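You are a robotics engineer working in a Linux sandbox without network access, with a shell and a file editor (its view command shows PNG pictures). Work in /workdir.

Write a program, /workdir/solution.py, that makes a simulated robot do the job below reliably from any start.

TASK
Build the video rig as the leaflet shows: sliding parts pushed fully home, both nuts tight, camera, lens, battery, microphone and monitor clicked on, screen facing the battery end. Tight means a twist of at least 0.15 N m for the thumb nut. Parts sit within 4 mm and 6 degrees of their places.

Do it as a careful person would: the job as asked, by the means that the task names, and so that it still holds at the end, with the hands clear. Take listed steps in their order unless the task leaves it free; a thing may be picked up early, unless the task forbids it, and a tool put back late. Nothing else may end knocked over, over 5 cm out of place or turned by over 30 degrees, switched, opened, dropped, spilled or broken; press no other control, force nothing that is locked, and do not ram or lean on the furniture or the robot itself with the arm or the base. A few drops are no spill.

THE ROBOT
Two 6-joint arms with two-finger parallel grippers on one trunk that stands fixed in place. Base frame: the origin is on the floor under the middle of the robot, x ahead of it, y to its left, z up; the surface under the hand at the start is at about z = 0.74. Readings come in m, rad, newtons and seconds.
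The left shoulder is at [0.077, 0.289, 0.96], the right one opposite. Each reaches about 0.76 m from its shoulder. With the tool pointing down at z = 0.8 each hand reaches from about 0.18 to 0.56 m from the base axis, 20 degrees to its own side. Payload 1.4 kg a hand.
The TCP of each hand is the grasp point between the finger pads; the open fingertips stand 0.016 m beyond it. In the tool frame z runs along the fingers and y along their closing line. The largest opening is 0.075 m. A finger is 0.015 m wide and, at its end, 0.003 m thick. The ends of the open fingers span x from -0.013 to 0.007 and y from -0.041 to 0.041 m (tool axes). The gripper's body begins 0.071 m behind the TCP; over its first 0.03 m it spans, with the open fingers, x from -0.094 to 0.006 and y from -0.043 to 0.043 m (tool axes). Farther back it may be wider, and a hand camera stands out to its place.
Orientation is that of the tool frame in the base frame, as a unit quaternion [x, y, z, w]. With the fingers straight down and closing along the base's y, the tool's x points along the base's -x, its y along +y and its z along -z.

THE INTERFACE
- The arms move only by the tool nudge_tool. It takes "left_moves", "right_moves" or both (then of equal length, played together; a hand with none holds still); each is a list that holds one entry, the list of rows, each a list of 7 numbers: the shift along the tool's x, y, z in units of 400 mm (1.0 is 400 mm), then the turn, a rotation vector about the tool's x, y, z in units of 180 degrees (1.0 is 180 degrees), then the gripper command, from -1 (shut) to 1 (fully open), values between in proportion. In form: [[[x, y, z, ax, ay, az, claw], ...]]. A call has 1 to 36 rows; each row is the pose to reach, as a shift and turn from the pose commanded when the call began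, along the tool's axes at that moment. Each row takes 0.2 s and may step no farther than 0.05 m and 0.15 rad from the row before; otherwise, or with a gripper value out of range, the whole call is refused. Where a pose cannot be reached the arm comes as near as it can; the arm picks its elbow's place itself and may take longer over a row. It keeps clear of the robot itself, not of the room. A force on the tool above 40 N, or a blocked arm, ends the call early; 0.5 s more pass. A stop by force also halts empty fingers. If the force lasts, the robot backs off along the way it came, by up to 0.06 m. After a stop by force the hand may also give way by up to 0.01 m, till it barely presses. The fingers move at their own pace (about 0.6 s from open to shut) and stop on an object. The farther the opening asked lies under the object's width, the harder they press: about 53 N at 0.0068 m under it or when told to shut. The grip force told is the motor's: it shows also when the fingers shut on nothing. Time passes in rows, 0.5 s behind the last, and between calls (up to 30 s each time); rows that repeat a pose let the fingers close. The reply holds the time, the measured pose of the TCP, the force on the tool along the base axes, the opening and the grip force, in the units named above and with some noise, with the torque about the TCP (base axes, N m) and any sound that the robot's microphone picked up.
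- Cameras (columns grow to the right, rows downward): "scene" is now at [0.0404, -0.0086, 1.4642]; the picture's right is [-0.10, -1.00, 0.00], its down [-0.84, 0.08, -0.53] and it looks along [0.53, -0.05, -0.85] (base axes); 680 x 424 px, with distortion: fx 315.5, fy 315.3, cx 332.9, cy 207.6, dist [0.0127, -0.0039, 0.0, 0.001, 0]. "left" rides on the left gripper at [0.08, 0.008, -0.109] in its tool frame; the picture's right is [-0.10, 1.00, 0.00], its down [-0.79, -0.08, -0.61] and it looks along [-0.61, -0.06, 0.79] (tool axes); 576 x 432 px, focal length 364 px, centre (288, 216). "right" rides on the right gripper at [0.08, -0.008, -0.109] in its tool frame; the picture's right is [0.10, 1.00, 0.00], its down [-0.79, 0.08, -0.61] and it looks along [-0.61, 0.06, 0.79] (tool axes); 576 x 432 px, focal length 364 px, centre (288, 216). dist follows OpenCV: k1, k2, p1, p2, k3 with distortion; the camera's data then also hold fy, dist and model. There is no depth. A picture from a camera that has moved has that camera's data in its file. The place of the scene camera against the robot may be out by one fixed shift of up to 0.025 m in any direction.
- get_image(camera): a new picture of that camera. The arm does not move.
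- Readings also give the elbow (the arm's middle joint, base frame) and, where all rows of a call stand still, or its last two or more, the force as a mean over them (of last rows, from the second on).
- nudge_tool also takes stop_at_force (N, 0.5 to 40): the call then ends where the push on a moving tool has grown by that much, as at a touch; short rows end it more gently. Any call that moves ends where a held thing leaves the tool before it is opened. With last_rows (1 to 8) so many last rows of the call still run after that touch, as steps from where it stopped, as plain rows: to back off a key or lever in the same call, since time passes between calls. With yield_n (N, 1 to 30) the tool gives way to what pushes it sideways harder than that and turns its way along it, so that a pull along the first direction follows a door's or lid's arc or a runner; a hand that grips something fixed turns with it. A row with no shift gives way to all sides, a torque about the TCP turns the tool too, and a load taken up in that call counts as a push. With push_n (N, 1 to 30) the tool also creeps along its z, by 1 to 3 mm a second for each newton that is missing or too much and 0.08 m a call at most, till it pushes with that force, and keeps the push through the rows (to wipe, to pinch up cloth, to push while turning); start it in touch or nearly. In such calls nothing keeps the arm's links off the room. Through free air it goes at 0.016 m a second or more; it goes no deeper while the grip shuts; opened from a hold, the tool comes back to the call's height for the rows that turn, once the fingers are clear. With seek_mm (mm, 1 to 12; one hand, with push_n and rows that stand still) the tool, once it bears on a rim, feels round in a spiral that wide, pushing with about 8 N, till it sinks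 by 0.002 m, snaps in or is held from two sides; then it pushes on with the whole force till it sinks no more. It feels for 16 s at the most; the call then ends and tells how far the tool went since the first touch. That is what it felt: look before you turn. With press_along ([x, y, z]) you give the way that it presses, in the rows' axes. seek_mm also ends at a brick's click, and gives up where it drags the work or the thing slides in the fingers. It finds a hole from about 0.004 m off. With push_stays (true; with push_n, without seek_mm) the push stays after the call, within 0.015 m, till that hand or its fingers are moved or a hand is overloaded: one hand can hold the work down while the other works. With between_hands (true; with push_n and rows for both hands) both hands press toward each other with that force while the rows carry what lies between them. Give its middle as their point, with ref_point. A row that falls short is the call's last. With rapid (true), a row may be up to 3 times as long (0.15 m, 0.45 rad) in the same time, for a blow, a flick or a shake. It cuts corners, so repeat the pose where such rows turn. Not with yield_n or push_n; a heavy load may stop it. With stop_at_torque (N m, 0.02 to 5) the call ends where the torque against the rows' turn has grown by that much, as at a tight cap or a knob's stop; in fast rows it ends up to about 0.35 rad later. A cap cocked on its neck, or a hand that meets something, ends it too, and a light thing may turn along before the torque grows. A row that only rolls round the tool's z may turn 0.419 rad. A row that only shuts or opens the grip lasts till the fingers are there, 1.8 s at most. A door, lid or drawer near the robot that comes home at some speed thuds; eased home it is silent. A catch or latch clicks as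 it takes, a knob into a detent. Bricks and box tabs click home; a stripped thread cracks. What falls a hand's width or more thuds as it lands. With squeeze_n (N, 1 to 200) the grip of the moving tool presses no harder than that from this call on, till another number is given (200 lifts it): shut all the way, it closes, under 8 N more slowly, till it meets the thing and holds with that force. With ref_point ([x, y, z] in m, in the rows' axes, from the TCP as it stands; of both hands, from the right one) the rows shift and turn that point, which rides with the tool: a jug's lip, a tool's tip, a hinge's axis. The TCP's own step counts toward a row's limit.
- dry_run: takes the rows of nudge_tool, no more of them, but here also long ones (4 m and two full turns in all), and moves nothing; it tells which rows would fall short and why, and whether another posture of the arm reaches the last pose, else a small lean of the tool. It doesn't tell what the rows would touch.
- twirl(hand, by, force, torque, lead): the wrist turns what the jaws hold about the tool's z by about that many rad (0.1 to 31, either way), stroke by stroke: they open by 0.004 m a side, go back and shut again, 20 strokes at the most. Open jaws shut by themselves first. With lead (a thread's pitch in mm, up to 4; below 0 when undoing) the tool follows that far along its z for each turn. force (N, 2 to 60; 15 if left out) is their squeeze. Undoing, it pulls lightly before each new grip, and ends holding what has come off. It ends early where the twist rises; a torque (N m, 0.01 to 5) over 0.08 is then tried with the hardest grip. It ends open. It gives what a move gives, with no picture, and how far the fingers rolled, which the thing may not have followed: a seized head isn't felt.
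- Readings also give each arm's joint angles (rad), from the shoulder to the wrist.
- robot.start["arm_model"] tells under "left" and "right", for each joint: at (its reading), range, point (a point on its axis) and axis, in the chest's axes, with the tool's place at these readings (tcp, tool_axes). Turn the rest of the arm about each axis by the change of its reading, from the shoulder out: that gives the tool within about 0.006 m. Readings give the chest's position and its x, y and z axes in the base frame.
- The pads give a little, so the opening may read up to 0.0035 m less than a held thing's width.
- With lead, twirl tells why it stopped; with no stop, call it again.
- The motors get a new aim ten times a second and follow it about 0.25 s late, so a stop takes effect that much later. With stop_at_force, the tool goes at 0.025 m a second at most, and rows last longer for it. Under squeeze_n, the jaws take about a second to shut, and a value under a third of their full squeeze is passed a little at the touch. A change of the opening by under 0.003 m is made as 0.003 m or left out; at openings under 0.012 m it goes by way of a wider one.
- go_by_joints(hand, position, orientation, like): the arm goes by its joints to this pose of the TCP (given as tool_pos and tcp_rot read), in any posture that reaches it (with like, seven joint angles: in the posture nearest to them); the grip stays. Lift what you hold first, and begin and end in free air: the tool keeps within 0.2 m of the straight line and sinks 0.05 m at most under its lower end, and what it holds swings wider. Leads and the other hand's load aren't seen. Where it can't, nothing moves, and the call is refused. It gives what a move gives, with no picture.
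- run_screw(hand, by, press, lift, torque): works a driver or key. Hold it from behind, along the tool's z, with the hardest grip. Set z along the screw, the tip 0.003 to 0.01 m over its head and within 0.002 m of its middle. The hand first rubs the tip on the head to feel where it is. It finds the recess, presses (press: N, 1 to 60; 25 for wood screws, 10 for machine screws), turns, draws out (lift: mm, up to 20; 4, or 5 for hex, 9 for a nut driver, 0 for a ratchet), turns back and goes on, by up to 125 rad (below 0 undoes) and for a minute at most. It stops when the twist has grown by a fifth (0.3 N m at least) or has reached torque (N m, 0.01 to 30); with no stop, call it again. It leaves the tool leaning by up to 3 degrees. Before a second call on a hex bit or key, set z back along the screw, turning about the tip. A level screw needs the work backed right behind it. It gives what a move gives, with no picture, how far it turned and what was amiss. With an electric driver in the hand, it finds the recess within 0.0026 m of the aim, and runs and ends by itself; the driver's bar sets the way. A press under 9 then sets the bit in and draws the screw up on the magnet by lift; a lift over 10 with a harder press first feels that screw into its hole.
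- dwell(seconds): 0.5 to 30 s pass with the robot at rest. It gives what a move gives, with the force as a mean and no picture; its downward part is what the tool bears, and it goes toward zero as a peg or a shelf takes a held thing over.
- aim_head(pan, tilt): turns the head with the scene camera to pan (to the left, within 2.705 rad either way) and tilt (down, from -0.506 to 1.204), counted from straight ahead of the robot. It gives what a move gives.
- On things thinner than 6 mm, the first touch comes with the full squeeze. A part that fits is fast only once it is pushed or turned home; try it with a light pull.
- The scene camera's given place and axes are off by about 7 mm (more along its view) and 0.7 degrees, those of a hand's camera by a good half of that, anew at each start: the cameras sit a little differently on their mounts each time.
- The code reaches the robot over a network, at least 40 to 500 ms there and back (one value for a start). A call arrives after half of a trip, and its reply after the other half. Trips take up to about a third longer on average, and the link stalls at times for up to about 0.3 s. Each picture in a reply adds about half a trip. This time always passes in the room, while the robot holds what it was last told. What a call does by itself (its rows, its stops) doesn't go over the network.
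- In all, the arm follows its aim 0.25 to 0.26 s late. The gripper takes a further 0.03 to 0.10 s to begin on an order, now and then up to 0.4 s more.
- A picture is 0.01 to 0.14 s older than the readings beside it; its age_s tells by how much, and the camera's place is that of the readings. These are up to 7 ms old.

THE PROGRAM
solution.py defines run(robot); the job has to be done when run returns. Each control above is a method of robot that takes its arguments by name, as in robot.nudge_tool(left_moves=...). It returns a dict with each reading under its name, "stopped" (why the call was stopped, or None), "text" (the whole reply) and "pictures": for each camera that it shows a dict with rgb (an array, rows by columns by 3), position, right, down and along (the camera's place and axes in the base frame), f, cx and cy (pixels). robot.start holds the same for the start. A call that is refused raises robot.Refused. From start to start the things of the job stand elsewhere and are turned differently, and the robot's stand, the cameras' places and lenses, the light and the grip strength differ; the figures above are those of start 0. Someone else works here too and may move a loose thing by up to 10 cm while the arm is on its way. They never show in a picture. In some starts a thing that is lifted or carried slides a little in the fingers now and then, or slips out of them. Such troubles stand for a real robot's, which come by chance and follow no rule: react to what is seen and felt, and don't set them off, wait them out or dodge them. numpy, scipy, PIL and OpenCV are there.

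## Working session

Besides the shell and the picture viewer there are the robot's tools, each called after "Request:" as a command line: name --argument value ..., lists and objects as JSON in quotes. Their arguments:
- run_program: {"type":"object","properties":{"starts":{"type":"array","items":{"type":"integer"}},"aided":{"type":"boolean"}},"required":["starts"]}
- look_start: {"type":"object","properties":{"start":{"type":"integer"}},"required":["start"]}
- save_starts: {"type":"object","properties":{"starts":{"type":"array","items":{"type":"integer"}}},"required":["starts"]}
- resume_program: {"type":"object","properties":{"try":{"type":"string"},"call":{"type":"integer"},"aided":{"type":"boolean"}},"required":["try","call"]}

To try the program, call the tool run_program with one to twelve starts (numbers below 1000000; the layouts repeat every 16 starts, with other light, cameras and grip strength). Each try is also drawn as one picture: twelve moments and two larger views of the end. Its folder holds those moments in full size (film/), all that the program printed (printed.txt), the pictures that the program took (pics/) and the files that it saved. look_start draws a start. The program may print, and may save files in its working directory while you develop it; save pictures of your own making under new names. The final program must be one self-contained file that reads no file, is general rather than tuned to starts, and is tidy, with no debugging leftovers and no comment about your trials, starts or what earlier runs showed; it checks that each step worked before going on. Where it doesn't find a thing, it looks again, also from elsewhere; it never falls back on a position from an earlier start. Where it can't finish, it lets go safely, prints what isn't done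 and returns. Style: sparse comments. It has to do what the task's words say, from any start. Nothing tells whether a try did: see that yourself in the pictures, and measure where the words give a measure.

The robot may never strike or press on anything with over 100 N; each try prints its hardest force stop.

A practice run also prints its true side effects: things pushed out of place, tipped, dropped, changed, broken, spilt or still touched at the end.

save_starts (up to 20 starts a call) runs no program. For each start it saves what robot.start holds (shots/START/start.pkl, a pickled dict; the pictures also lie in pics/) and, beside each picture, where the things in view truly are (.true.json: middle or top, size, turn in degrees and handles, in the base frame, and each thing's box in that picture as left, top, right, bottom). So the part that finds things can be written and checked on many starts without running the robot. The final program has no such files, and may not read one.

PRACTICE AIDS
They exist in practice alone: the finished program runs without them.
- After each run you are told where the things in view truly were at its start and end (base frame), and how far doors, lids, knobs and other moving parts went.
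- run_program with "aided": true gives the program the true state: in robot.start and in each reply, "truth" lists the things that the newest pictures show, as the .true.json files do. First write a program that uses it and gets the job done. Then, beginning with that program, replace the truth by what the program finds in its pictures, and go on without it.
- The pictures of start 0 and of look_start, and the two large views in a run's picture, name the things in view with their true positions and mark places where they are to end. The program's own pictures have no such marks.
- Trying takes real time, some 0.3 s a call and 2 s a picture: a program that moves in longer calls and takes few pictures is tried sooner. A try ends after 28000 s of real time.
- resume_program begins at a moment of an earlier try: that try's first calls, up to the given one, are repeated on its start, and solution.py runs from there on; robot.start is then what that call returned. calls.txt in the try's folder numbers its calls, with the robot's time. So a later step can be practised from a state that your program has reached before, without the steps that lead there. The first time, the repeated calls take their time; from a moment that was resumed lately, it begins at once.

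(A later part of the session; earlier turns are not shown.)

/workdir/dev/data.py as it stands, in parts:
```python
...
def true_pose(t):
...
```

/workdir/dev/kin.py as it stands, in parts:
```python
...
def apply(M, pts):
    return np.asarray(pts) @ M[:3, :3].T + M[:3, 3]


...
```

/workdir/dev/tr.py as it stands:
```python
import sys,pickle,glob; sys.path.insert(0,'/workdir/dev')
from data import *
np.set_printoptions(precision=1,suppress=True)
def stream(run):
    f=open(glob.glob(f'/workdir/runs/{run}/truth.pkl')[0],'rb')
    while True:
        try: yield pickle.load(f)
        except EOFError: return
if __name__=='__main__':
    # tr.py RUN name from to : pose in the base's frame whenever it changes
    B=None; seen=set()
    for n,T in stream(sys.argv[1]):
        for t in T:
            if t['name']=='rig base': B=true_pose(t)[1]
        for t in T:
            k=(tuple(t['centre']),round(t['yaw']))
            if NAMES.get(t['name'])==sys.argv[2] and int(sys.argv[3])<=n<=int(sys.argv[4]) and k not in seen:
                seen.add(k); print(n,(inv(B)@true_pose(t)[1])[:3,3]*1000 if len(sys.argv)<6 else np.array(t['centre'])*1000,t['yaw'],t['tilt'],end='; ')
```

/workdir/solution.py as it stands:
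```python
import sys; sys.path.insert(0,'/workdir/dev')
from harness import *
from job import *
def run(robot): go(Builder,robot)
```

View /workdir/runs/039_start50/film.png

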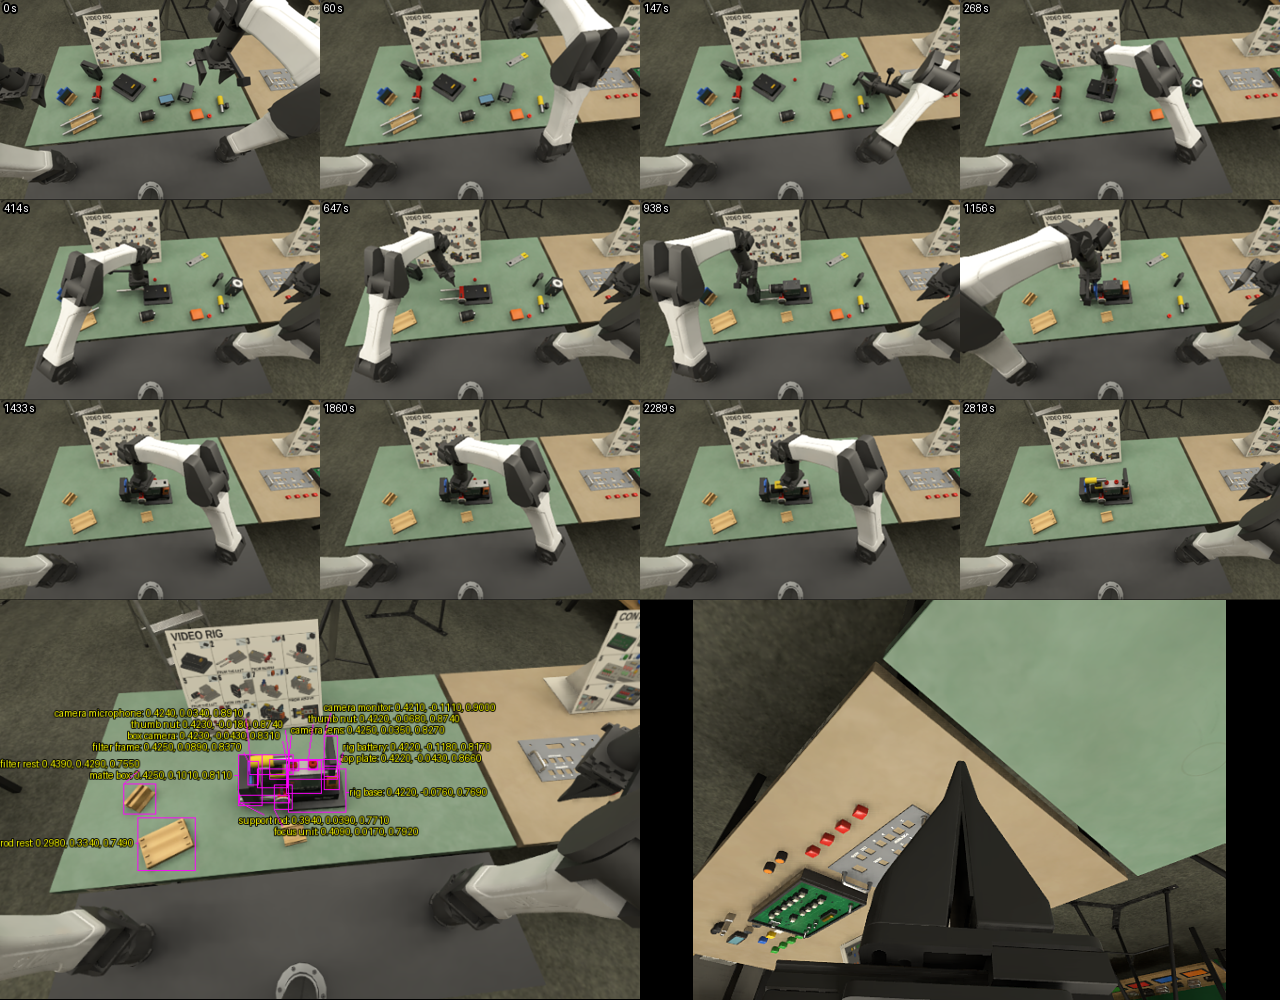

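```bash
cd /workdir/runs; awk '$1>=630 && $1<=1112' 039_start50/log.txt | grep -vE "\[ov|  push|hold|  rig|host" | awk '/stroke/{printf "%s/%s/%s/%s ",$3,$4,$5,$6; next} {print substr($0,1,110)}'; cd ../dev; python tr.py 039_start50 nut 640 1112 | cut -c1-1200
```

```text
630   grip nut 20.2 22.0 [ 1.1 -0.2  0.8]
631   weight 0.6
655 TROUBLE the right arm cannot reach
655 push on nut right 0.022 6.9
657   fitted nut 0.58 0.83 1.00 depth 4.9 of 8.8 [-0.7 -0.2 -1.1  1.5 -3.3  0. ]
6/4.9/20.8/0.09 6/5.0/20.8/0.11 6/5.1/19.5/0.09 6/5.2/19.7/0.05 6/5.3/19.5/0.09 6/5.4/20.3/0.1 6/5.5/20.5/0.1 6/5.7/20.8/0.08 6/5.8/21.0/0.08 6/5.9/20.6/0.07 6/6.0/19.5/0.07 6/6.1/19.5/0.14 6/6.2/20.3/0.1 6/6.3/20.5/0.14 6/6.4/20.8/0.12 6/6.5/21.0/0.13 6/6.7/20.6/0.1 6/6.8/19.5/0.1 6/6.9/19.5/0.09 6/7.0/19.5/0.1 6/7.1/19.7/0.07 6/7.2/20.3/0.08 6/7.3/20.6/0.12 6/7.4/20.6/0.09 6/7.5/21.0/0.11 6/7.7/20.6/0.1 6/7.8/19.5/0.11 6/7.9/19.5/0.09 6/8.0/19.5/0.09 6/8.1/20.2/0.11 6/8.2/20.3/0.07 6/8.3/20.6/0.07 6/8.4/21.0/0.1 6/8.6/20.6/0.06 6/8.7/19.5/0.07 6/8.8/19.7/0.11 6/8.9/20.0/0.09 6/9.0/20.6/0.14 6/9.1/21.0/0.04 6/9.2/21.0/0.11 6/9.3/20.6/0.07 6/9.4/19.5/0.11 6/9.6/19.5/0.11 6/9.7/19.7/0.09 6/9.8/20.3/0.13 6/9.9/20.6/0.11 873   tighten 0.11 [ 0.3  0.1  0.2 -0.1  0.1 38.9] [-0.02, 0.22, 0.13] 20.2
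874   tighten 0.13 [ 0.5 -0.3 -0.1  2.5 -2.1 37.8] [-0.15, 0.12, 0.09] 20.2
875   tighten 0.17 [ 0.6  0.4  0.   0.3 -4.4 34.4] [-0.09, 0.05, 0.11] 20.2
6/10.0/20.8/0.07 881   tighten 0.1 [ 1.2 -0.   0.4  2.6 -1.4 42.2] [-0.08, 0.26, 0.05] 20.2
882   tighten 0.17 [ 0.4 -0.4 -0.3  6.1 -2.5 33.2] [-0.32, 0.45, 0.01] 20.2
883   tighten 0.18 [-0.   0.2  0.2  1.7 -4.1 32.1] [-0.16, 0.16, 0.04] 20.2
6/10.1/20.8/0.08 890   tighten 0.17 [ 1.3 -0.4  0.1  6.9 -2.6 38. ] [-0.15, 0.56, 0.11] 20.2
891   tighten 0.18 [ 0.5 -0.1 -0.   6.2 -3.8 35.8] [-0.21, 0.58, 0.03] 20.2
892   tighten 0.2 [ 0.3  0.2  0.4  1.2 -4.6 33.7] [-0.15, 0.35, 0.05] 20.2
6/10.2/20.5/0.11 898   tighten 0.18 [ 0.4  0.1  0.   7.  -5.9 35.9] [-0.15, 0.35, 0.08] 20.2
899   tighten 0.19 [ 0.7 -0.1  0.   4.2 -7.  36.3] [-0.09, 0.41, 0.06] 20.2
900   tighten 0.16 [ 0.2  0.2  0.2  2.3 -5.3 38. ] [-0.16, 0.41, 0.0] 20.0
6/10.3/20.3/0.09 906   tighten 0.16 [ 0.8 -0.4  0.1  5.8 -7.4 39.9] [-0.11, 0.32, 0.02] 19.8
907   tighten 0.16 [ 0.1 -0.5 -0.   6.2 -6.3 38.2] [-0.08, 0.15, 0.09] 19.7
908   tighten 0.14 [-0.2  0.3  0.1  4.4 -3.5 38.2] [-0.05, 0.43, 0.06] 19.7
6/10.4/19.8/0.09 914   tighten 0.18 [ 0.8  0.1 -0.1  3.1 -5.6 37.1] [-0.13, 0.34, 0.07] 19.0
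915   tighten 0.16 [-0.3  0.4  0.4  5.9 -2.4 35.1] [-0.05, 0.38, -0.01] 19.2
916   tighten 0.22 [ 0.6 -0.6 -0.2  5.1 -5.7 33. ] [-0.19, 0.17, 0.09] 19.2
6/10.6/19.5/0.25 922   tighten 0.34 [ 1.  -0.2 -0.1  2.5 -1.3 19.7] [-0.16, 0.44, 0.25] 19.2
923   tighten 0.33 [ 0.3 -0.1  0.1  2.7 -2.7 20. ] [-0.11, 0.23, 0.2] 19.2
924   tighten 0.32 [ 0.6  0.2  0.2  1.2  2.  19.7] [-0.17, 0.34, 0.18] 19.2
6/10.7/19.5/0.07 932   tighten 0.24 [ 0.3  0.1 -0.1  0.1 -2.2 27.2] [-0.2, 0.1, 0.13] 19.0
933   tighten 0.3 [ 0.  -0.6 -0.   4.  -5.1 21.5] [-0.14, 0.1, 0.21] 19.0
934   tighten 0.33 [ 0.1 -0.1 -0.1  2.4 -3.3 17.6] [-0.18, 0.31, 0.21] 19.0
6/10.8/19.8/0.08 942   tighten 0.14 [ 0.7 -0.6 -0.2  7.5 -2.8 38. ] [-0.28, 0.28, 0.07] 19.0
943   tighten 0.22 [-0.7 -0.  -0.1  4.9 -4.1 27.2] [-0.17, 0.35, 0.16] 19.0
944   tighten 0.36 [ 0.1 -0.   0.1  1.5 -1.1 14.1] [-0.36, 0.29, 0.27] 19.0
948   fitted nut 0.66 0.82 1.00 depth 9.5 of 8.8 [-0.2  0.8 -0.7 -2.7 -3.8  0. ]
948 DONE nut real 5236 cpu 118 mem 369 sim 2072
948 nut right 1.1 [ 415. -365.  740.] 15
951   see nut 0.60 1.00 [-2.6  3.5 -2.2  1.9  7.8  1.6] []
954   grip nut 19.0 22.0 [-0.2  0.6  0.8]
955   weight 1.6
961   down [-4.9  1.  -1.8  1.7 14.   1.3]
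965   see nut 0.50 1.00 [-0.1 -0.4 -0.9 -1.2  7.2 -2. ] []
965 nut right 0.0 False 0
968   see nut 0.59 1.00 [-3.3  1.1 -1.5 -3.8  2.   0.7] []
973   grip nut 19.0 22.0 [-1.   0.5  0.5]
974   weight -0.2
1002 push on nut right 0.022 3.4
1004   fitted nut 0.61 0.80 1.00 depth 2.7 of 8.8 [-0.7  0.6  1.1 -2.4 -4.4 -0. ]
12/2.7/20.3/0.1 12/3.0/20.3/0.09 12/3.2/20.3/0.07 12/3.4/20.3/0.12 12/3.7/20.5/0.1 12/3.9/20.6/0.07 12/4.2/20.8/0.14 12/4.4/20.8/0.09 12/4.7/21.0/0.1 12/4.9/21.0/0.05 12/5.2/20.6/0.07 12/5.4/19.7/0.09 12/5.7/19.5/0.09 12/5.9/19.5/0.08 12/6.1/19.5/0.09 12/6.4/19.5/0.08 12/6.6/19.5/0.06 12/6.9/19.5/0.08 12/7.1/19.5/0.09 12/7.4/19.5/0.08 12/7.6/19.5/0.08 12/7.9/19.5/0.08 12/8.1/19.5/0.09 12/8.3/20.6/0.2 1106   tighten 0.3 [-0.2 -0.1  0.2  2.6 -2.5 20.1] [0.02, 0.22, 0.21] 20.3
1107   tighten 0.35 [-0.2 -0.1  0.1  0.8 -2.3 15.5] [0.05, 0.15, 0.24] 20.3
1108   tighten 0.35 [ 0.   0.  -0.5  2.  -5.  15.2] [0.03, 0.32, 0.25] 20.3
1112   fitted nut 0.65 0.82 1.00 depth 8.7 of 8.8 [-0.5  0.6 -0.4 -3.4 -4.6  0. ]
1112 DONE nut real 6461 cpu 126 mem 369 sim 2493
1112 mic right 2.1 [ 453.5 -298.5  740. ] 17
640 [-51.    1.1 141. ] 93.0 1; 640 [ -6.9 106.9  -0. ] 35.0 0; 641 [-50.   -0.9 135. ] 93.0 2; 642 [-49.   -1.9 136. ] 93.0 2; 643 [-57.1   3.  145. ] 93.0 1; 644 [-58.   2. 142.] 93.0 2; 645 [-58.   1. 140.] 93.0 2; 646 [-57.   1. 139.] 93.0 2; 647 [-58.  -0. 133.] 93.0 2; 648 [-58.   1. 132.] 91.0 0; 650 [-58.   1. 132.] 22.0 0; 651 [-58.   1. 132.] 21.0 0; 652 [-58.   1. 132.] 19.0 0; 653 [-58.   1. 132.] 15.0 0; 655 [-58.   1. 132.] 16.0 0; 664 [-58.   1. 132.] -24.0 0; 668 [-58.   1. 132.] -62.0 0; 672 [-58.   1. 132.] -90.0 0; 675 [-58.   1. 132.] -94.0 0; 676 [-58.   1. 131.] -134.0 0; 683 [-58.   1. 131.] -178.0 0; 684 [-58.   1. 131.] -177.0 0; 688 [-58.   1.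 131.] 142.0 0; 692 [-58.   1. 131.] 102.0 0; 696 [-58.   1. 131.] 62.0 0; 700 [-58.   1. 131.] 23.0 0; 705 [-58.   1. 131.] -15.0 0; 709 [-58.   1. 131.] -46.0 0; 713 [-58.   1. 131.] -87.0 0; 714 [-58.   1. 131.] -86.0 0; 720 [-58.   1. 130.] -127.0 0; 726 [-58.   1. 130.] -167.0 0; 730 [-58.   1. 130.] 153.0 0; 737 [-58.   1. 130.] 114.0 0; 742 [-58.   1. 130.] 77.0 0; 746 [-58.   1. 130.] 44.0 0; 752 [-58.   1. 130.] 41.0 0; 753 [-58.   1. 130.] 1.0 0; 759 [-58.   1. 130.] -44.0 0; 764 [-58.   1. 130.] -45.0 0; 76
```

```bash
cd /workdir/runs; awk '$1>=670 && $1<=905' 039_start58/log.txt | grep -vE "\[ov|  push|hold|  rig|host" | awk '/stroke/{printf "%s/%s/%s/%s ",$3,$4,$5,$6; next} {print substr($0,1,110)}'; echo; echo ==49; awk '$1>=990 && $1<=1279' 039_start49/log.txt | grep -vE "\[ov|  push|hold|  rig|host" | awk '/stroke/{printf "%s/%s/%s/%s ",$3,$4,$5,$6; next} {print substr($0,1,110)}'; sed -n 700,712p 039_start50/calls.txt
```

```text
672   grip nut 19.6 22.0 [-0.3  1.   0.7]
673   weight 1.9
680   down [ 0.6  1.2  2.   1.5 -0.4 -0.1]
684   see nut 0.53 1.00 [-1.4  0.3  4.1 -2.5  7.9  0. ] []
684 nut right 0.0 False 0
690   see nut 0.59 1.00 [ 4.1  0.9 -1.8 -1.2 -0.3 -1.5] []
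694   grip nut 19.2 22.0 [0.8 0.2 0.2]
695   weight 1.0
751 push on nut right 0.022 2.3
753   fitted nut 0.65 0.85 1.00 depth 4.3 of 8.8 [ 0.3  1.1 -1.  -2.3 -1.6  0. ]
19/4.3/20.6/0.14 19/4.7/20.6/0.15 19/5.1/19.6/0.09 19/5.5/19.6/0.11 19/5.9/19.6/0.1 19/6.3/19.6/0.13 19/6.7/19.6/0.13 19/7.1/19.6/0.13 19/7.5/19.6/0.12 19/7.9/19.6/0.1 19/8.3/19.6/0.13 19/8.7/19.6/0.12 19/9.1/19.2/0.15 19/9.5/19.6/0.1 19/9.9/19.6/0.12 817   tighten 0.14 [-0.8 -0.7  0.5  6.6  0.7 37.6] [-0.01, -0.04, 0.02] 18.9
818   tighten 0.14 [-0.  -0.1 -0.   1.8  3.6 37.2] [-0.08, -0.12, 0.1] 18.9
819   tighten 0.15 [ 0.  -0.1  0.1  5.3  2.3 34.9] [0.24, -0.19, 0.01] 18.9
825 TROUBLE the right arm stopped in row 15 (right hand): the held thing left the tool; the commanded pose is 
826 push on nut right 0.022 3.4
829   fitted nut 0.72 0.85 1.00 depth 9.7 of 8.8 [ 0.5  1.  -0.9 -3.3 -0.6 -0. ]
19/9.7/19.6/0.17 842 TROUBLE the right arm stopped in row 20 (right hand): the held thing left the tool; the commanded pose is 
843 push on nut right 0.022 4.4
847   fitted nut 0.67 0.87 1.00 depth 9.9 of 8.8 [ 0.3  1.1 -1.1 -2.4 -1.2  0. ]
853 TROUBLE the right arm stopped in row 15 (right hand): the held thing left the tool; the commanded pose is 
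854 push on nut right 0.022 5.3
857   fitted nut 0.67 0.84 1.00 depth 9.9 of 8.8 [ 0.2  1.  -1.2 -2.7 -1.4  0. ]
865 TROUBLE the right arm stopped in row 15 (right hand): the held thing left the tool; the commanded pose is 
866 push on nut right 0.022 6.3
869   fitted nut 0.67 0.84 1.00 depth 9.6 of 8.8 [ 0.5  1.1 -0.8 -2.6 -1.1 -0. ]
876 TROUBLE the right arm stopped in row 11 (right hand): the held thing left the tool; the commanded pose is 
877 push on nut left 0.022 7.2
882   fitted nut 0.66 0.78 1.00 depth 11.0 of 8.8 [ 0.6 -0.2 -2.2 -0.6  1.  -0. ]
882 TROUBLE the left arm cannot reach
882 push on nut right 0.022 7.5
887   fitted nut 0.69 0.85 1.00 depth 9.5 of 8.8 [ 0.3  0.9  1.3 -2.6 -1.7 -0. ]
19/9.5/19.6/0.09 899 TROUBLE the right arm stopped in row 15 (right hand): the held thing left the tool; the commanded pose is 
900 push on nut left 0.022 8.2
905   fitted nut 0.68 0.79 1.00 depth 10.8 of 8.8 [ 0.6 -0.1 -2.  -1.8  1.3 -0. ]
905 TROUBLE the left arm cannot reach
905 STOPPED the left arm cannot reach

==49
1009 push on nut right 0.022 2.4
1012   fitted nut 0.59 0.81 1.00 depth 4.3 of 8.8 [ 0.4 -0.8 -0.8  2.6  0.3 -0. ]
19/4.3/19.8/0.14 19/4.7/19.8/0.13 19/5.1/19.8/0.14 19/5.5/19.8/0.11 19/5.9/19.8/0.09 19/6.3/19.8/0.11 19/6.7/19.8/0.16 19/7.1/19.8/0.14 19/7.5/19.8/0.13 19/7.9/19.8/0.12 19/8.3/19.8/0.11 19/8.7/19.8/0.11 19/9.1/19.6/0.12 19/9.5/19.8/0.11 19/9.9/19.8/0.11 1076   tighten 0.18 [ 0.   0.1  0.3  4.5  1.3 31.6] [0.1, -0.05, 0.05] 19.2
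1077   tighten 0.12 [-0.3 -0.3 -0.1  3.5  0.6 39.6] [-0.02, 0.16, 0.16] 19.2
1078   tighten 0.18 [-0.1 -0.2  0.4  2.3  3.  33.7] [0.08, -0.01, 0.07] 19.2
19/10.3/20.7/0.12 1084   tighten 0.27 [-0.4  0.   0.1  4.2 -1.6 21.7] [0.14, -0.03, 0.14] 20.1
1085   tighten 0.22 [-0.4  0.1 -0.   3.2 -0.4 27.7] [0.2, -0.05, 0.11] 20.1
1086   tighten 0.22 [-0.   0.   0.   3.5  0.8 27.3] [0.17, -0.05, 0.13] 20.1
19/10.7/20.7/0.18 1092   tighten 0.21 [-0.4 -0.2  0.2  3.   0.8 30. ] [0.19, -0.08, 0.14] 20.3
1093   tighten 0.28 [-0.5  0.   0.1  2.2 -0.3 22.1] [0.12, -0.08, 0.16] 20.1
1094   tighten 0.16 [-0.  -0.   0.   3.2  1.9 34.5] [0.17, -0.01, 0.09] 20.1
19/11.1/20.7/0.14 1100   tighten 0.24 [-0.3 -0.2  0.1  4.4 -0.5 25.7] [0.02, 0.01, 0.13] 20.3
1101   tighten 0.25 [-0.1 -0.   0.2  2.1  1.1 25.2] [0.16, -0.09, 0.12] 20.1
1102   tighten 0.25 [-0.1  0.1  0.1  3.   0.3 24.2] [0.01, 0.0, 0.09] 20.1
19/11.5/20.7/0.18 1108   tighten 0.25 [-0.6  0.1  0.   2.  -1.6 24.8] [0.02, -0.04, 0.14] 20.3
1109   tighten 0.22 [ 0.3 -0.6 -0.   6.3  2.1 27.6] [0.16, 0.0, 0.22] 20.1
1110   tighten 0.18 [-0.4  0.6 -0.1  0.2  0.1 32.3] [0.06, -0.05, 0.1] 20.1
19/11.9/20.7/0.14 1116   tighten 0.3 [-0.9 -0.   0.2  3.1 -2.8 19.4] [0.11, -0.03, 0.19] 20.3
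1117   tighten 0.24 [ 0.2 -0.1  0.   3.6  1.8 25.6] [-0.03, -0.15, 0.04] 20.3
1118   tighten 0.15 [ 0.1 -0.1  0.   4.8  1.4 35. ] [0.22, -0.08, 0.11] 20.1
19/12.3/20.7/0.12 1124   tighten 0.29 [-0.3 -0.1 -0.1  0.1  0.3 21.7] [0.04, 0.03, 0.16] 20.3
1125   tighten 0.2 [ 0.5 -0.2  0.1  3.3  1.4 29.7] [0.18, -0.04, 0.15] 20.1
1126   tighten 0.25 [-0.5  0.4 -0.2  1.3 -1.2 24.5] [0.0, 0.07, 0.21] 20.1
19/12.7/20.7/0.16 1132   tighten 0.3 [-0.2 -0.3 -0.   3.1  0.9 20. ] [0.25, -0.07, 0.21] 20.3
1133   tighten 0.24 [ 0.4  0.4 -0.1  1.7 -1.2 23.9] [0.0, 0.07, 0.2] 20.3
1134   tighten 0.24 [-0.9 -0.3  0.1  2.8 -1.3 27. ] [0.15, -0.05, 0.1] 20.1
19/13.1/20.7/0.14 1140   tighten 0.25 [-0.5  0.1  0.4  4.7 -0.9 24. ] [0.21, 0.03, 0.16] 20.3
1141   tighten 0.29 [-0.  -0.2 -0.1  3.2  0.1 20. ] [0.17, -0.02, 0.1] 20.3
1142   tighten 0.24 [ 0.   0.3 -0.3  2.3 -0.2 24.8] [0.13, 0.06, 0.19] 20.1
19/13.5/20.7/0.19 1148   tighten 0.33 [-0.4  0.1  0.   2.6 -2.  15.7] [0.21, -0.07, 0.22] 20.3
1149   tighten 0.3 [ 0.3 -0.3 -0.   1.8 -0.2 19.1] [0.12, -0.01, 0.14] 20.3
1150   tighten 0.22 [-0.1  0.6 -0.   0.2  0.1 27.3] [0.13, -0.06, 0.13] 20.3
19/13.9/20.7/0.18 1156   tighten 0.34 [-0.1  0.  -0.2  2.5 -0.3 14.4] [0.27, -0.01, 0.32] 20.3
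1157   tighten 0.31 [ 0.  -0.1  0.4  2.6  0.  18. ] [0.09, 0.0, 0.22] 20.3
1158   tighten 0.27 [ 0.3 -0.1  0.   2.8  1.3 22.2] [0.04, -0.17, 0.2] 20.3
19/14.3/20.7/0.18 1164   tighten 0.27 [-0.6 -0.2  0.2  2.5 -1.8 23.1] [0.11, 0.03, 0.18] 20.3
1165   tighten 0.3 [ 0.2 -0.4  0.1  2.3  2.3 19.9] [0.19, -0.07, 0.14] 20.3
1166   tighten 0.27 [ 0.5 -0.4 -0.2  6.   1.1 21.1] [0.29, 0.01, 0.21] 20.3
1171   fitted nut 0.65 0.81 1.00 depth 10.8 of 8.8 [ 0.3  0.6 -2.  -2.9 -1.9  0. ]
1171 TROUBLE the nut is not fast
1172 push on nut right 0.022 3.4
1175   fitted nut 0.58 0.81 1.00 depth 9.7 of 8.8 [ 0.5 -0.7  1.1  1.8  0.8 -0. ]
1182 TROUBLE the right arm stopped in row 19 (right hand): the held thing left the tool; the commanded pose is
1183 push on nut right 0.022 4.4
1187   fitted nut 0.58 0.81 1.00 depth 9.8 of 8.8 [ 0.3 -0.6 -1.   2.8  0.5 -0. ]
19/9.8/19.4/0.15 1195 TROUBLE the right arm stopped in row 1 (right hand): the held thing left the tool; the commanded pose is 
1196 push on nut right 0.022 5.4
1200   fitted nut 0.62 0.83 1.00 depth 9.9 of 8.8 [ 0.5 -0.7 -1.2  3.2  0.3 -0. ]
19/9.9/20.7/0.22 1209   tighten 0.26 [-0.1 -0.2 -0.   4.3  1.7 25.8] [0.08, 0.02, 0.17] 20.3
1210   tighten 0.26 [-0.2  0.2  0.1  0.1  1.3 26.9] [0.13, 0.04, 0.17] 20.3
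1211   tighten 0.22 [-0.2 -0.  -0.1  2.2  2.1 30.8] [0.15, -0.03, 0.12] 20.1
19/10.3/20.7/0.17 1217   tighten 0.25 [-0.6 -0.1  0.   2.1 -0.3 27.8] [0.02, -0.07, 0.15] 20.3
1218   tighten 0.24 [ 0.5 -0.3 -0.   6.2  2.4 27.1] [0.18, 0.03, 0.21] 20.3
1219   tighten 0.24 [-0.1  0.1  0.   2.2  1.1 28. ] [0.15, 0.06, 0.15] 20.1
19/10.7/20.7/0.15 1225   tighten 0.29 [-0.6 -0.7  0.1  5.1  0.5 23.7] [0.01, 0.05, 0.29] 20.3
1226   tighten 0.21 [-0.3 -0.1 -0.3  2.3  1.9 32.5] [0.17, -0.01, 0.09] 20.3
1227   tighten 0.27 [-0.   0.   0.1  1.6  1.9 25. ] [0.18, -0.06, 0.12] 20.1
19/11.1/20.7/0.17 1233   tighten 0.34 [-0.7 -1.1  0.   3.4  0.3 20.2] [0.22, 0.0, 0.21] 20.3
1234   tighten 0.32 [ 0.   0.1  0.   1.5  1.1 19.1] [0.25, -0.11, 0.2] 20.3
1235   tighten 0.24 [ 0.5 -0.3  0.   5.1  3.8 27.7] [0.13, -0.07, 0.16] 20.3
19/11.5/20.7/0.19 1241   tighten 0.29 [-0.5 -0.3  0.1  2.9  0.1 23.5] [0.14, 0.02, 0.21] 20.3
1242   tighten 0.32 [-0.4 -0.1  0.1  2.1  0.3 20. ] [0.21, -0.09, 0.19] 20.3
1243   tighten 0.22 [ 0.5  0.2  0.1  1.4  4.8 30.3] [0.15, 0.08, 0.16] 20.3
19/11.9/20.7/0.2 1249   tighten 0.31 [ 0.6 -0.5  0.1  3.8 -0.3 19.6] [0.25, -0.06, 0.3] 20.3
1250   tighten 0.29 [-0.5  0.2  0.1  1.8 -1.6 22.5] [0.16, 0.03, 0.18] 20.3
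1251   tighten 0.29 [ 0.2 -0.1  0.1  2.2  0.1 22.4] [0.08, -0.01, 0.19] 20.3
19/12.3/20.7/0.19 1257   tighten 0.32 [-0.3 -0.1  0.1  1.8 -0.6 19.8] [-0.08, 0.14, 0.29] 20.3
1258   tighten 0.29 [-0.1 -0.2  0.1  2.5  2.2 23.3] [0.01, -0.01, 0.19] 20.3
1259   tighten 0.35 [-0.   0.  -0.   2.2  0.5 15.9] [0.22, -0.08, 0.22] 20.3
19/12.7/20.7/0.19 1265   tighten 0.36 [-0.3 -0.2 -0.1  3.  -1.6 14.8] [0.17, -0.02, 0.23] 20.3
1266   tighten 0.32 [-0.1 -0.1  0.1  0.1 -1.9 19.5] [-0.01, 0.01, 0.21] 20.3
1267   tighten 0.31 [-0.   0.  -0.1  1.3  1.8 20.9] [-0.03, -0.02, 0.2] 20.3
19/13.1/20.7/0.2 1273   tighten 0.36 [-0.5 -0.5  0.   2.5 -0.4 16.4] [0.12, 0.13, 0.23] 20.3
1274   tighten 0.37 [-0.3 -0.2  0.1  1.9 -0.3 14.4] [0.13, -0.03, 0.25] 20.3
1275   tighten 0.37 [-0.   0.   0.   1.3  0.3 14. ] [0.13, -0.07, 0.22] 20.3
1279   fitted nut 0.65 0.82 1.00 depth 10.7 of 8.8 [ 0.1  0.5 -1.9 -2.1 -1.2  0. ]
1279 DONE nut real 7760 cpu 176 mem 383 sim 2874
1279 mic right 3.4 [ 439.2 -470.   740. ] 34
700 1530.6 s nudge_tool
701 1531.6 s nudge_tool
702 1535.3 s nudge_tool
703 1537.6 s nudge_tool
704 1539.9 s nudge_tool
705 1541.8 s nudge_tool
706 1542.9 s nudge_tool
707 1546.5 s nudge_tool
708 1548.8 s nudge_tool
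709 1550.7 s nudge_tool
710 1551.8 s nudge_tool
711 1555.5 s nudge_tool
712 1557.7 s nudge_tool
```

```bash
cd /workdir/dev; export OMP_NUM_THREADS=1 OPENBLAS_NUM_THREADS=1; grep -l twirl ../runs/*/calls.txt; cat > nut.py <<'E'
# nut.py RUN from to : true turn (deg) of the nuts on the rig per call
from tr import *
last={}; B=None
for n,T in stream(sys.argv[1]):
    for t in T:
        if t['name']=='rig base': B=true_pose(t)[1]
    for t in T:
        if t['name']=='thumb nut' and t['centre'][2]>0.85 and B is not None:
            k=int(apply(inv(B),t['centre'])[0]>-0.03)
            d=(t['yaw']-last.get(k,t['yaw'])+180)%360-180; last[k]=t['yaw']
            if d and int(sys.argv[2])<=n<=int(sys.argv[3]): print(f"{n}:{d:.0f}",end=' ')
print()
E
python nut.py 039_start49 1000 1279;  python nut.py 039_start50 860 948; python nut.py 039_start50 1080 1112; python nut.py 039_start58 790 905; python nut.py 039_start63 670 700;  python nut.py 039_start63 790 830; grep -E "tighten" ../runs/039_start63/log.txt | cut -c1-100; sed -n 1060,1080p ../runs/039_start49/calls.txt | awk '{printf "%s ",$2}'; awk '$1>=1060 && $1<=1100' ../runs/039_start49/log.txt | grep stroke;  awk '$1>=800 && $1<=840' ../runs/039_start58/log.txt | grep stroke
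```

```text
../runs/031_start9/calls.txt
1001:-2 1002:-1 1003:-69 1004:-2 1005:-4 1006:-1 1008:1 1017:-133 1021:-135 1025:-135 1029:-135 1033:-135 1037:-135 1041:-135 1045:-135 1049:-135 1054:-135 1058:-135 1062:1 1062:-135 1066:-135 1070:-135 1074:-135 1076:-2 1077:-2 1078:-2 1082:-56 1090:-1 1117:-1 1146:-1 1157:-1 1193:3 1207:-1 1226:-1 1242:-1 1257:-1 1265:-1 1273:-1 1275:-1 
863:-43 867:-40 868:1 871:-40 873:-2 874:-3 875:-2 876:2 879:-40 881:-2 882:-2 883:-2 884:2 888:-40 890:-2 891:-2 892:-3 896:-40 898:-3 899:-2 900:-3 904:-40 906:-3 907:-3 908:-3 912:-41 913:-3 914:-2 915:-3 916:-2 917:2 919:-1 920:-39 922:-1 923:-1 924:-1 932:-1 933:-1 934:-1 
1080:-89 1084:-89 1087:-1 1088:-89 1091:-1 1092:-89 1095:-2 1096:-89 1100:-89 1104:-69 1106:-1 1107:-1 
790:1 791:-136 795:-135 799:-134 803:-136 806:1 807:-135 811:-136 815:-134 817:-3 818:-2 819:-2 822:1 823:-35 836:-3 851:-1 863:-2 874:-2 
673:-134 677:-135 678:-1 681:-134 685:-135 689:-130 691:-1 692:-2 694:-1 
791:-131 794:1 795:-134 799:-135 802:1 803:-135 805:-2 806:-2 807:-2 811:-57 813:-1 815:-1 822:-1 823:-1 
645   tighten 0.17 [-1.4 -1.2  0.1  4.   0.7 39. ] [-0.04, -0.1, 0.01] 19.0
646   tighten 0.15 [ 0.8  0.   0.   8.3  1.5 34.3] [0.01, -0.29, 0.03] 19.0
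647   tighten 0.15 [-0.9 -0.1 -0.   1.8  1.6 39.1] [0.01, -0.19, 0.11] 19.0
691   tighten 0.33 [-1.8 -1.3  0.2  0.1 -2.7 19.9] [0.07, 0.09, 0.27] 19.4
692   tighten 0.31 [ 0.1 -0.5  0.   2.5 -1.5 16.7] [0.21, 0.14, 0.39] 19.0
693   tighten 0.35 [-0.4  0.3 -0.2 -1.1 -1.6 12.9] [0.01, -0.01, 0.32] 19.0
784   tighten 0.12 [-0.1 -0.5  0.2  1.5  2.2 40.3] [0.12, 0.14, 0.08] 19.0
785   tighten 0.2 [-0.4 -0.1 -0.1  0.6  0.7 31.1] [0.04, 0.03, 0.08] 19.0
786   tighten 0.16 [ 0.2 -0.1  0.3  2.3  3.9 35. ] [0.27, -0.18, 0.06] 19.0
805   tighten 0.09 [-0.1 -0.1 -0.1  3.5 -1.8 40.9] [0.11, 0.05, 0.08] 19.0
806   tighten 0.17 [-0.   0.2  0.2  1.4  2.4 33.6] [0.19, -0.05, 0.05] 19.0
807   tighten 0.2 [-0.4 -0.1 -0.3  1.   0.7 30.8] [0.22, -0.09, 0.09] 19.0
813   tighten 0.28 [-0.4 -0.8  0.1  4.9 -1.5 21.9] [0.06, 0.0, 0.26] 20.4
814   tighten 0.33 [-0.  -0.1 -0.2 -1.1 -2.2 16.4] [-0.08, -0.04, 0.18] 20.4
815   tighten 0.35 [-0.1  0.1  0.   1.9 -0.9 13.3] [0.13, 0.0, 0.21] 20.4
821   tighten 0.36 [-0.8 -0.7 -0.1  0.1 -2.4 14.9] [0.15, -0.05, 0.22] 20.4
822   tighten 0.34 [-0.2 -0.1  0.   1.4 -1.5 14.9] [-0.06, 0.09, 0.26] 20.4
823   tighten 0.36 [ 0.1 -0.2  0.1  1.2  2.3 13.4] [-0.02, 0.04, 0.35] 20.4
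2331.6 2333.9 2338.5 2340.4 2346.6 2348.8 2353.5 2354.5 2361.0 2363.6 2368.3 2369.7 2376.0 2378.2 2382.9 2383.7 2385.3 2387.0 2388.6 2390.5 2396.5 1062   stroke 19 8.7 19.8 0.11 [ -0.4  -0.1   0.3   3.7  -5.  -16. ] [0.04, -0.04, 0.11]
1066   stroke 19 9.1 19.6 0.12 [ -2.7   0.    0.3   1.8 -12.6 -15. ] [0.17, -0.03, 0.08]
1070   stroke 19 9.5 19.8 0.11 [ -0.5  -0.2  -0.2   3.8  -5.2 -15.6] [0.07, 0.04, 0.07]
1074   stroke 19 9.9 19.8 0.11 [ -0.8  -1.    0.4   4.   -6.5 -13.9] [0.11, 0.03, 0.01]
1082   stroke 19 10.3 20.7 0.12 [ -0.7  -0.6   0.1   5.5  -7.8 -16.9] [-0.01, 0.0, 0.08]
1090   stroke 19 10.7 20.7 0.18 [ -2.1  -0.1  -0.8   4.8  -9.  -22.5] [0.06, -0.04, 0.13]
1098   stroke 19 11.1 20.7 0.14 [ -0.4  -0.4  -0.8   2.9  -7.9 -19.1] [-0.09, 0.06, 0.09]
803   stroke 19 8.7 19.6 0.12 [ -4.5  -0.9   0.    6.8 -16.7 -12.8] [0.03, -0.05, 0.04]
807   stroke 19 9.1 19.2 0.15 [ -5.1  -0.5   1.3   2.9 -20.5 -15.7] [0.01, -0.01, 0.06]
811   stroke 19 9.5 19.6 0.1 [ -4.1  -0.5   0.8   4.4 -19.4 -12.3] [0.02, -0.01, 0.1]
815   stroke 19 9.9 19.6 0.12 [ -4.4  -0.9   0.4   8.1 -15.3 -12.8] [-0.06, 0.06, 0.11]
836   stroke 19 9.7 19.6 0.17 [ -1.3  -0.8  -1.    6.  -10.7 -17.6] [-0.05, 0.01, 0.15]
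```

```bash
cd /workdir/runs; grep -n twirl -B6 -A6 031_start9/solution.py | cut -c1-260 | head -40; grep -n twirl 031_start9/calls.txt; ls 031_start9 | grep -v ov; tail -25 031_start9/log.txt | cut -c1-330
```

```text
177:177 480.5 s twirl
280:280 721.5 s twirl
calls.txt
ck_camera.pkl
ck_nut.pkl
ck_plate.pkl
ck_survey.pkl
film
film.png
log.txt
pics
printed.txt
solution.py
    [ov29]
  hold nut 0.56/0.91 0.55/0.92 0.54/0.92 50 [ 0.9 -0.1 -0.2  1.7  1.9  0. ]
  host 0.59 146 [ 0.   0.2  0.1  0.9  0.2 -0.1]
    [ov30]
  push 5.0 3 [ 2.8 -6.2 -1.6] [-0.8  7.6  0.6] [ 4.5 -1.5  1.7]
  push -5.0 0 [ 2.5 -5.4  5.2] [2.  8.9 0.4] [ 4.7 -2.2 -2.4]
  push 2.0 2 [ 0.6 -0.6 -3.6] [-1.8  0.  -7.3] [11.1 -4.7 -2.4]
  push 5.0 3 [-0.9 -1.1 -3.7] [-0.4  3.4 -1.7] [-6.7  2.4  5.6]
  push 2.0 1 [-0.9 -1.2 -3.2] [-0.   0.9 -1.9] [-0.5  0.3  0.1]
  twirl [-1.7  0.6 -0.1] 0.0196 [0.6 0.6 1.4 1.1 1.5 2. ] the arm has no room for the strokes ['clock: 721.5', 'fingers rolled: 2.845', 'strokes: 5', 'stopped: the arm has no room for the strokes'] ['stopped', 'text', 'clock', 'chest position', 'chest axes', 'fingers rolled', 'strokes', 'truth', 'pictures']
  push 0.1 0 [2.  1.6 0.1] [ 10.5  -2.9 -27.1] [-3.5  0.1  5.2]
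  fitted 0.68 648 0.67 0.85 1.00 depth 3.5 of 8.8 [-0.3  0.2 -3.4 -2.1 -2.1  0. ]
    [ov31]
TROUBLE the nut is not home
  fitted 0.67 700 0.61 0.82 1.00 depth 3.5 of 8.8 [ 0.  -0.3  0.   1.2  0.5 -0. ]
    [ov32]
  push 8.8 2 [-0.1  0.3 -4. ] [3.  7.7 3.4] [-7.5  2.9  4.8]
  push 8.8 4 [-0.2 -0.3 -4.4] [1.7 8.4 2. ] [ 1.5 -1.6  4.2]
  push 8.8 4 [-0.1  0.1 -4. ] [ 2.1 10.  -3. ] [-4.9  2.3  4.7]
  push 4.0 0 [-0.6  0.2 -1.5] [2.4 5.5 0.1] [ 5.9 -3.1 -0.3]
  fitted 0.70 700 0.05 0.25 1.00 depth 1.2 of 8.8 [-0.3  0.1  2.9  0.3 -1.5  0.1]
    [ov33]
TROUBLE the nut is not where it was
DONE nut 302 1125
[ck nut call 302]
```

```bash
cd /workdir/runs; grep -B1 "\[ov" 039_start48/log.txt | grep -E "see|ov" | cut -c1-40 | paste - - | head -12; cd ../dev; cat mont.py; R=../runs/039_start48; python mont.py ../tmp/m.png 3 0.55 0 $R/ov000.jpg $R/ov001.jpg $R/ov003.jpg $R/ov004.jpg $R/ov005.jpg $R/ov007.jpg; python tr.py 039_start48 mic 46 60 w; echo; python tr.py 039_start48 camera 120 140 w; awk '$1>=130 && $1<=136' $R/log.txt | cut -c1-200
```

```text
58   see mic 0.08 0.99 [-19.    6.8   3.	58     [ov0]
103   see camera 0.27 1.00 [ 1.1  5.8 -1	103     [ov1]
117   see camera 0.28 1.00 [-0.9  6.2 -2	117     [ov2]
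130   see camera 0.42 1.00 [-0.4  0.  -0	130     [ov3]
140   see camera 0.10 1.00 [  6.1  -0.2 	140     [ov4]
155   see camera 0.24 1.00 [ 0.2  6.4 -1	155     [ov5]
168   see camera 0.23 1.00 [-0.1  6.6 -1	168     [ov6]
178   see camera 0.35 1.00 [ 1.2  5.7 -1	178     [ov7]
import sys,cv2,numpy as np
# usage: mont.py out cols scale rot files...
out,cols,sc,rot=sys.argv[1],int(sys.argv[2]),float(sys.argv[3]),int(sys.argv[4])
ims=[]
for f in sys.argv[5:]:
    im=cv2.imread(f)
    if rot&1: im=im[::-1,::-1]
    if rot&2: im=(255*(im/255.)**0.55).astype(np.uint8)
    im=cv2.resize(im,None,fx=sc,fy=sc,interpolation=cv2.INTER_CUBIC if sc>1 else cv2.INTER_AREA)
    cv2.putText(im,f.split('/')[-1][:-4],(4,14),0,0.45,(0,255,255),1)
    ims.append(im)
h=max(i.shape[0] for i in ims);w=max(i.shape[1] for i in ims)
rows=(len(ims)+cols-1)//cols
M=np.zeros((rows*h,cols*w,3),np.uint8)
for k,i in enumerate(ims): M[k//cols*h:k//cols*h+i.shape[0],k%cols*w:k%cols*w+i.shape[1]]=i
cv2.imwrite(out,M)
46 [ 463. -150.  755.] -178.0 92; 47 [ 465. -153.  789.] -177.0 93; 49 [432. 534. 808.] 112.0 1; 50 [433. 535. 808.] 112.0 1; 52 [433. 536. 808.] 111.0 1; 53 [432. 534. 774.] 112.0 1; 54 [429. 532. 766.] 112.0 2; 56 [430. 529. 766.] 113.0 8; 57 [436. 515. 765.] 116.0 29; 
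120 [356. -18. 769.] 102.0 90; 132 [361.   8. 769.] 87.0 90; 133 [361.   9. 769.] 87.0 90; 134 [360.  13. 769.] 85.0 90; 135 [360.  14. 769.] 85.0 90; 130   see camera 0.42 1.00 [-0.4  0.  -0.4  7.1  3.9 23.5] [0.0]
130     [ov3]
135 TROUBLE the hand does not get to the camera
136 site 21.6 inf [ 544.   90. -150.] [ 440. -100.  -40.] ['camera']
136 camera right 4.1 [ 440.4 -291.7  785. ] 30
```

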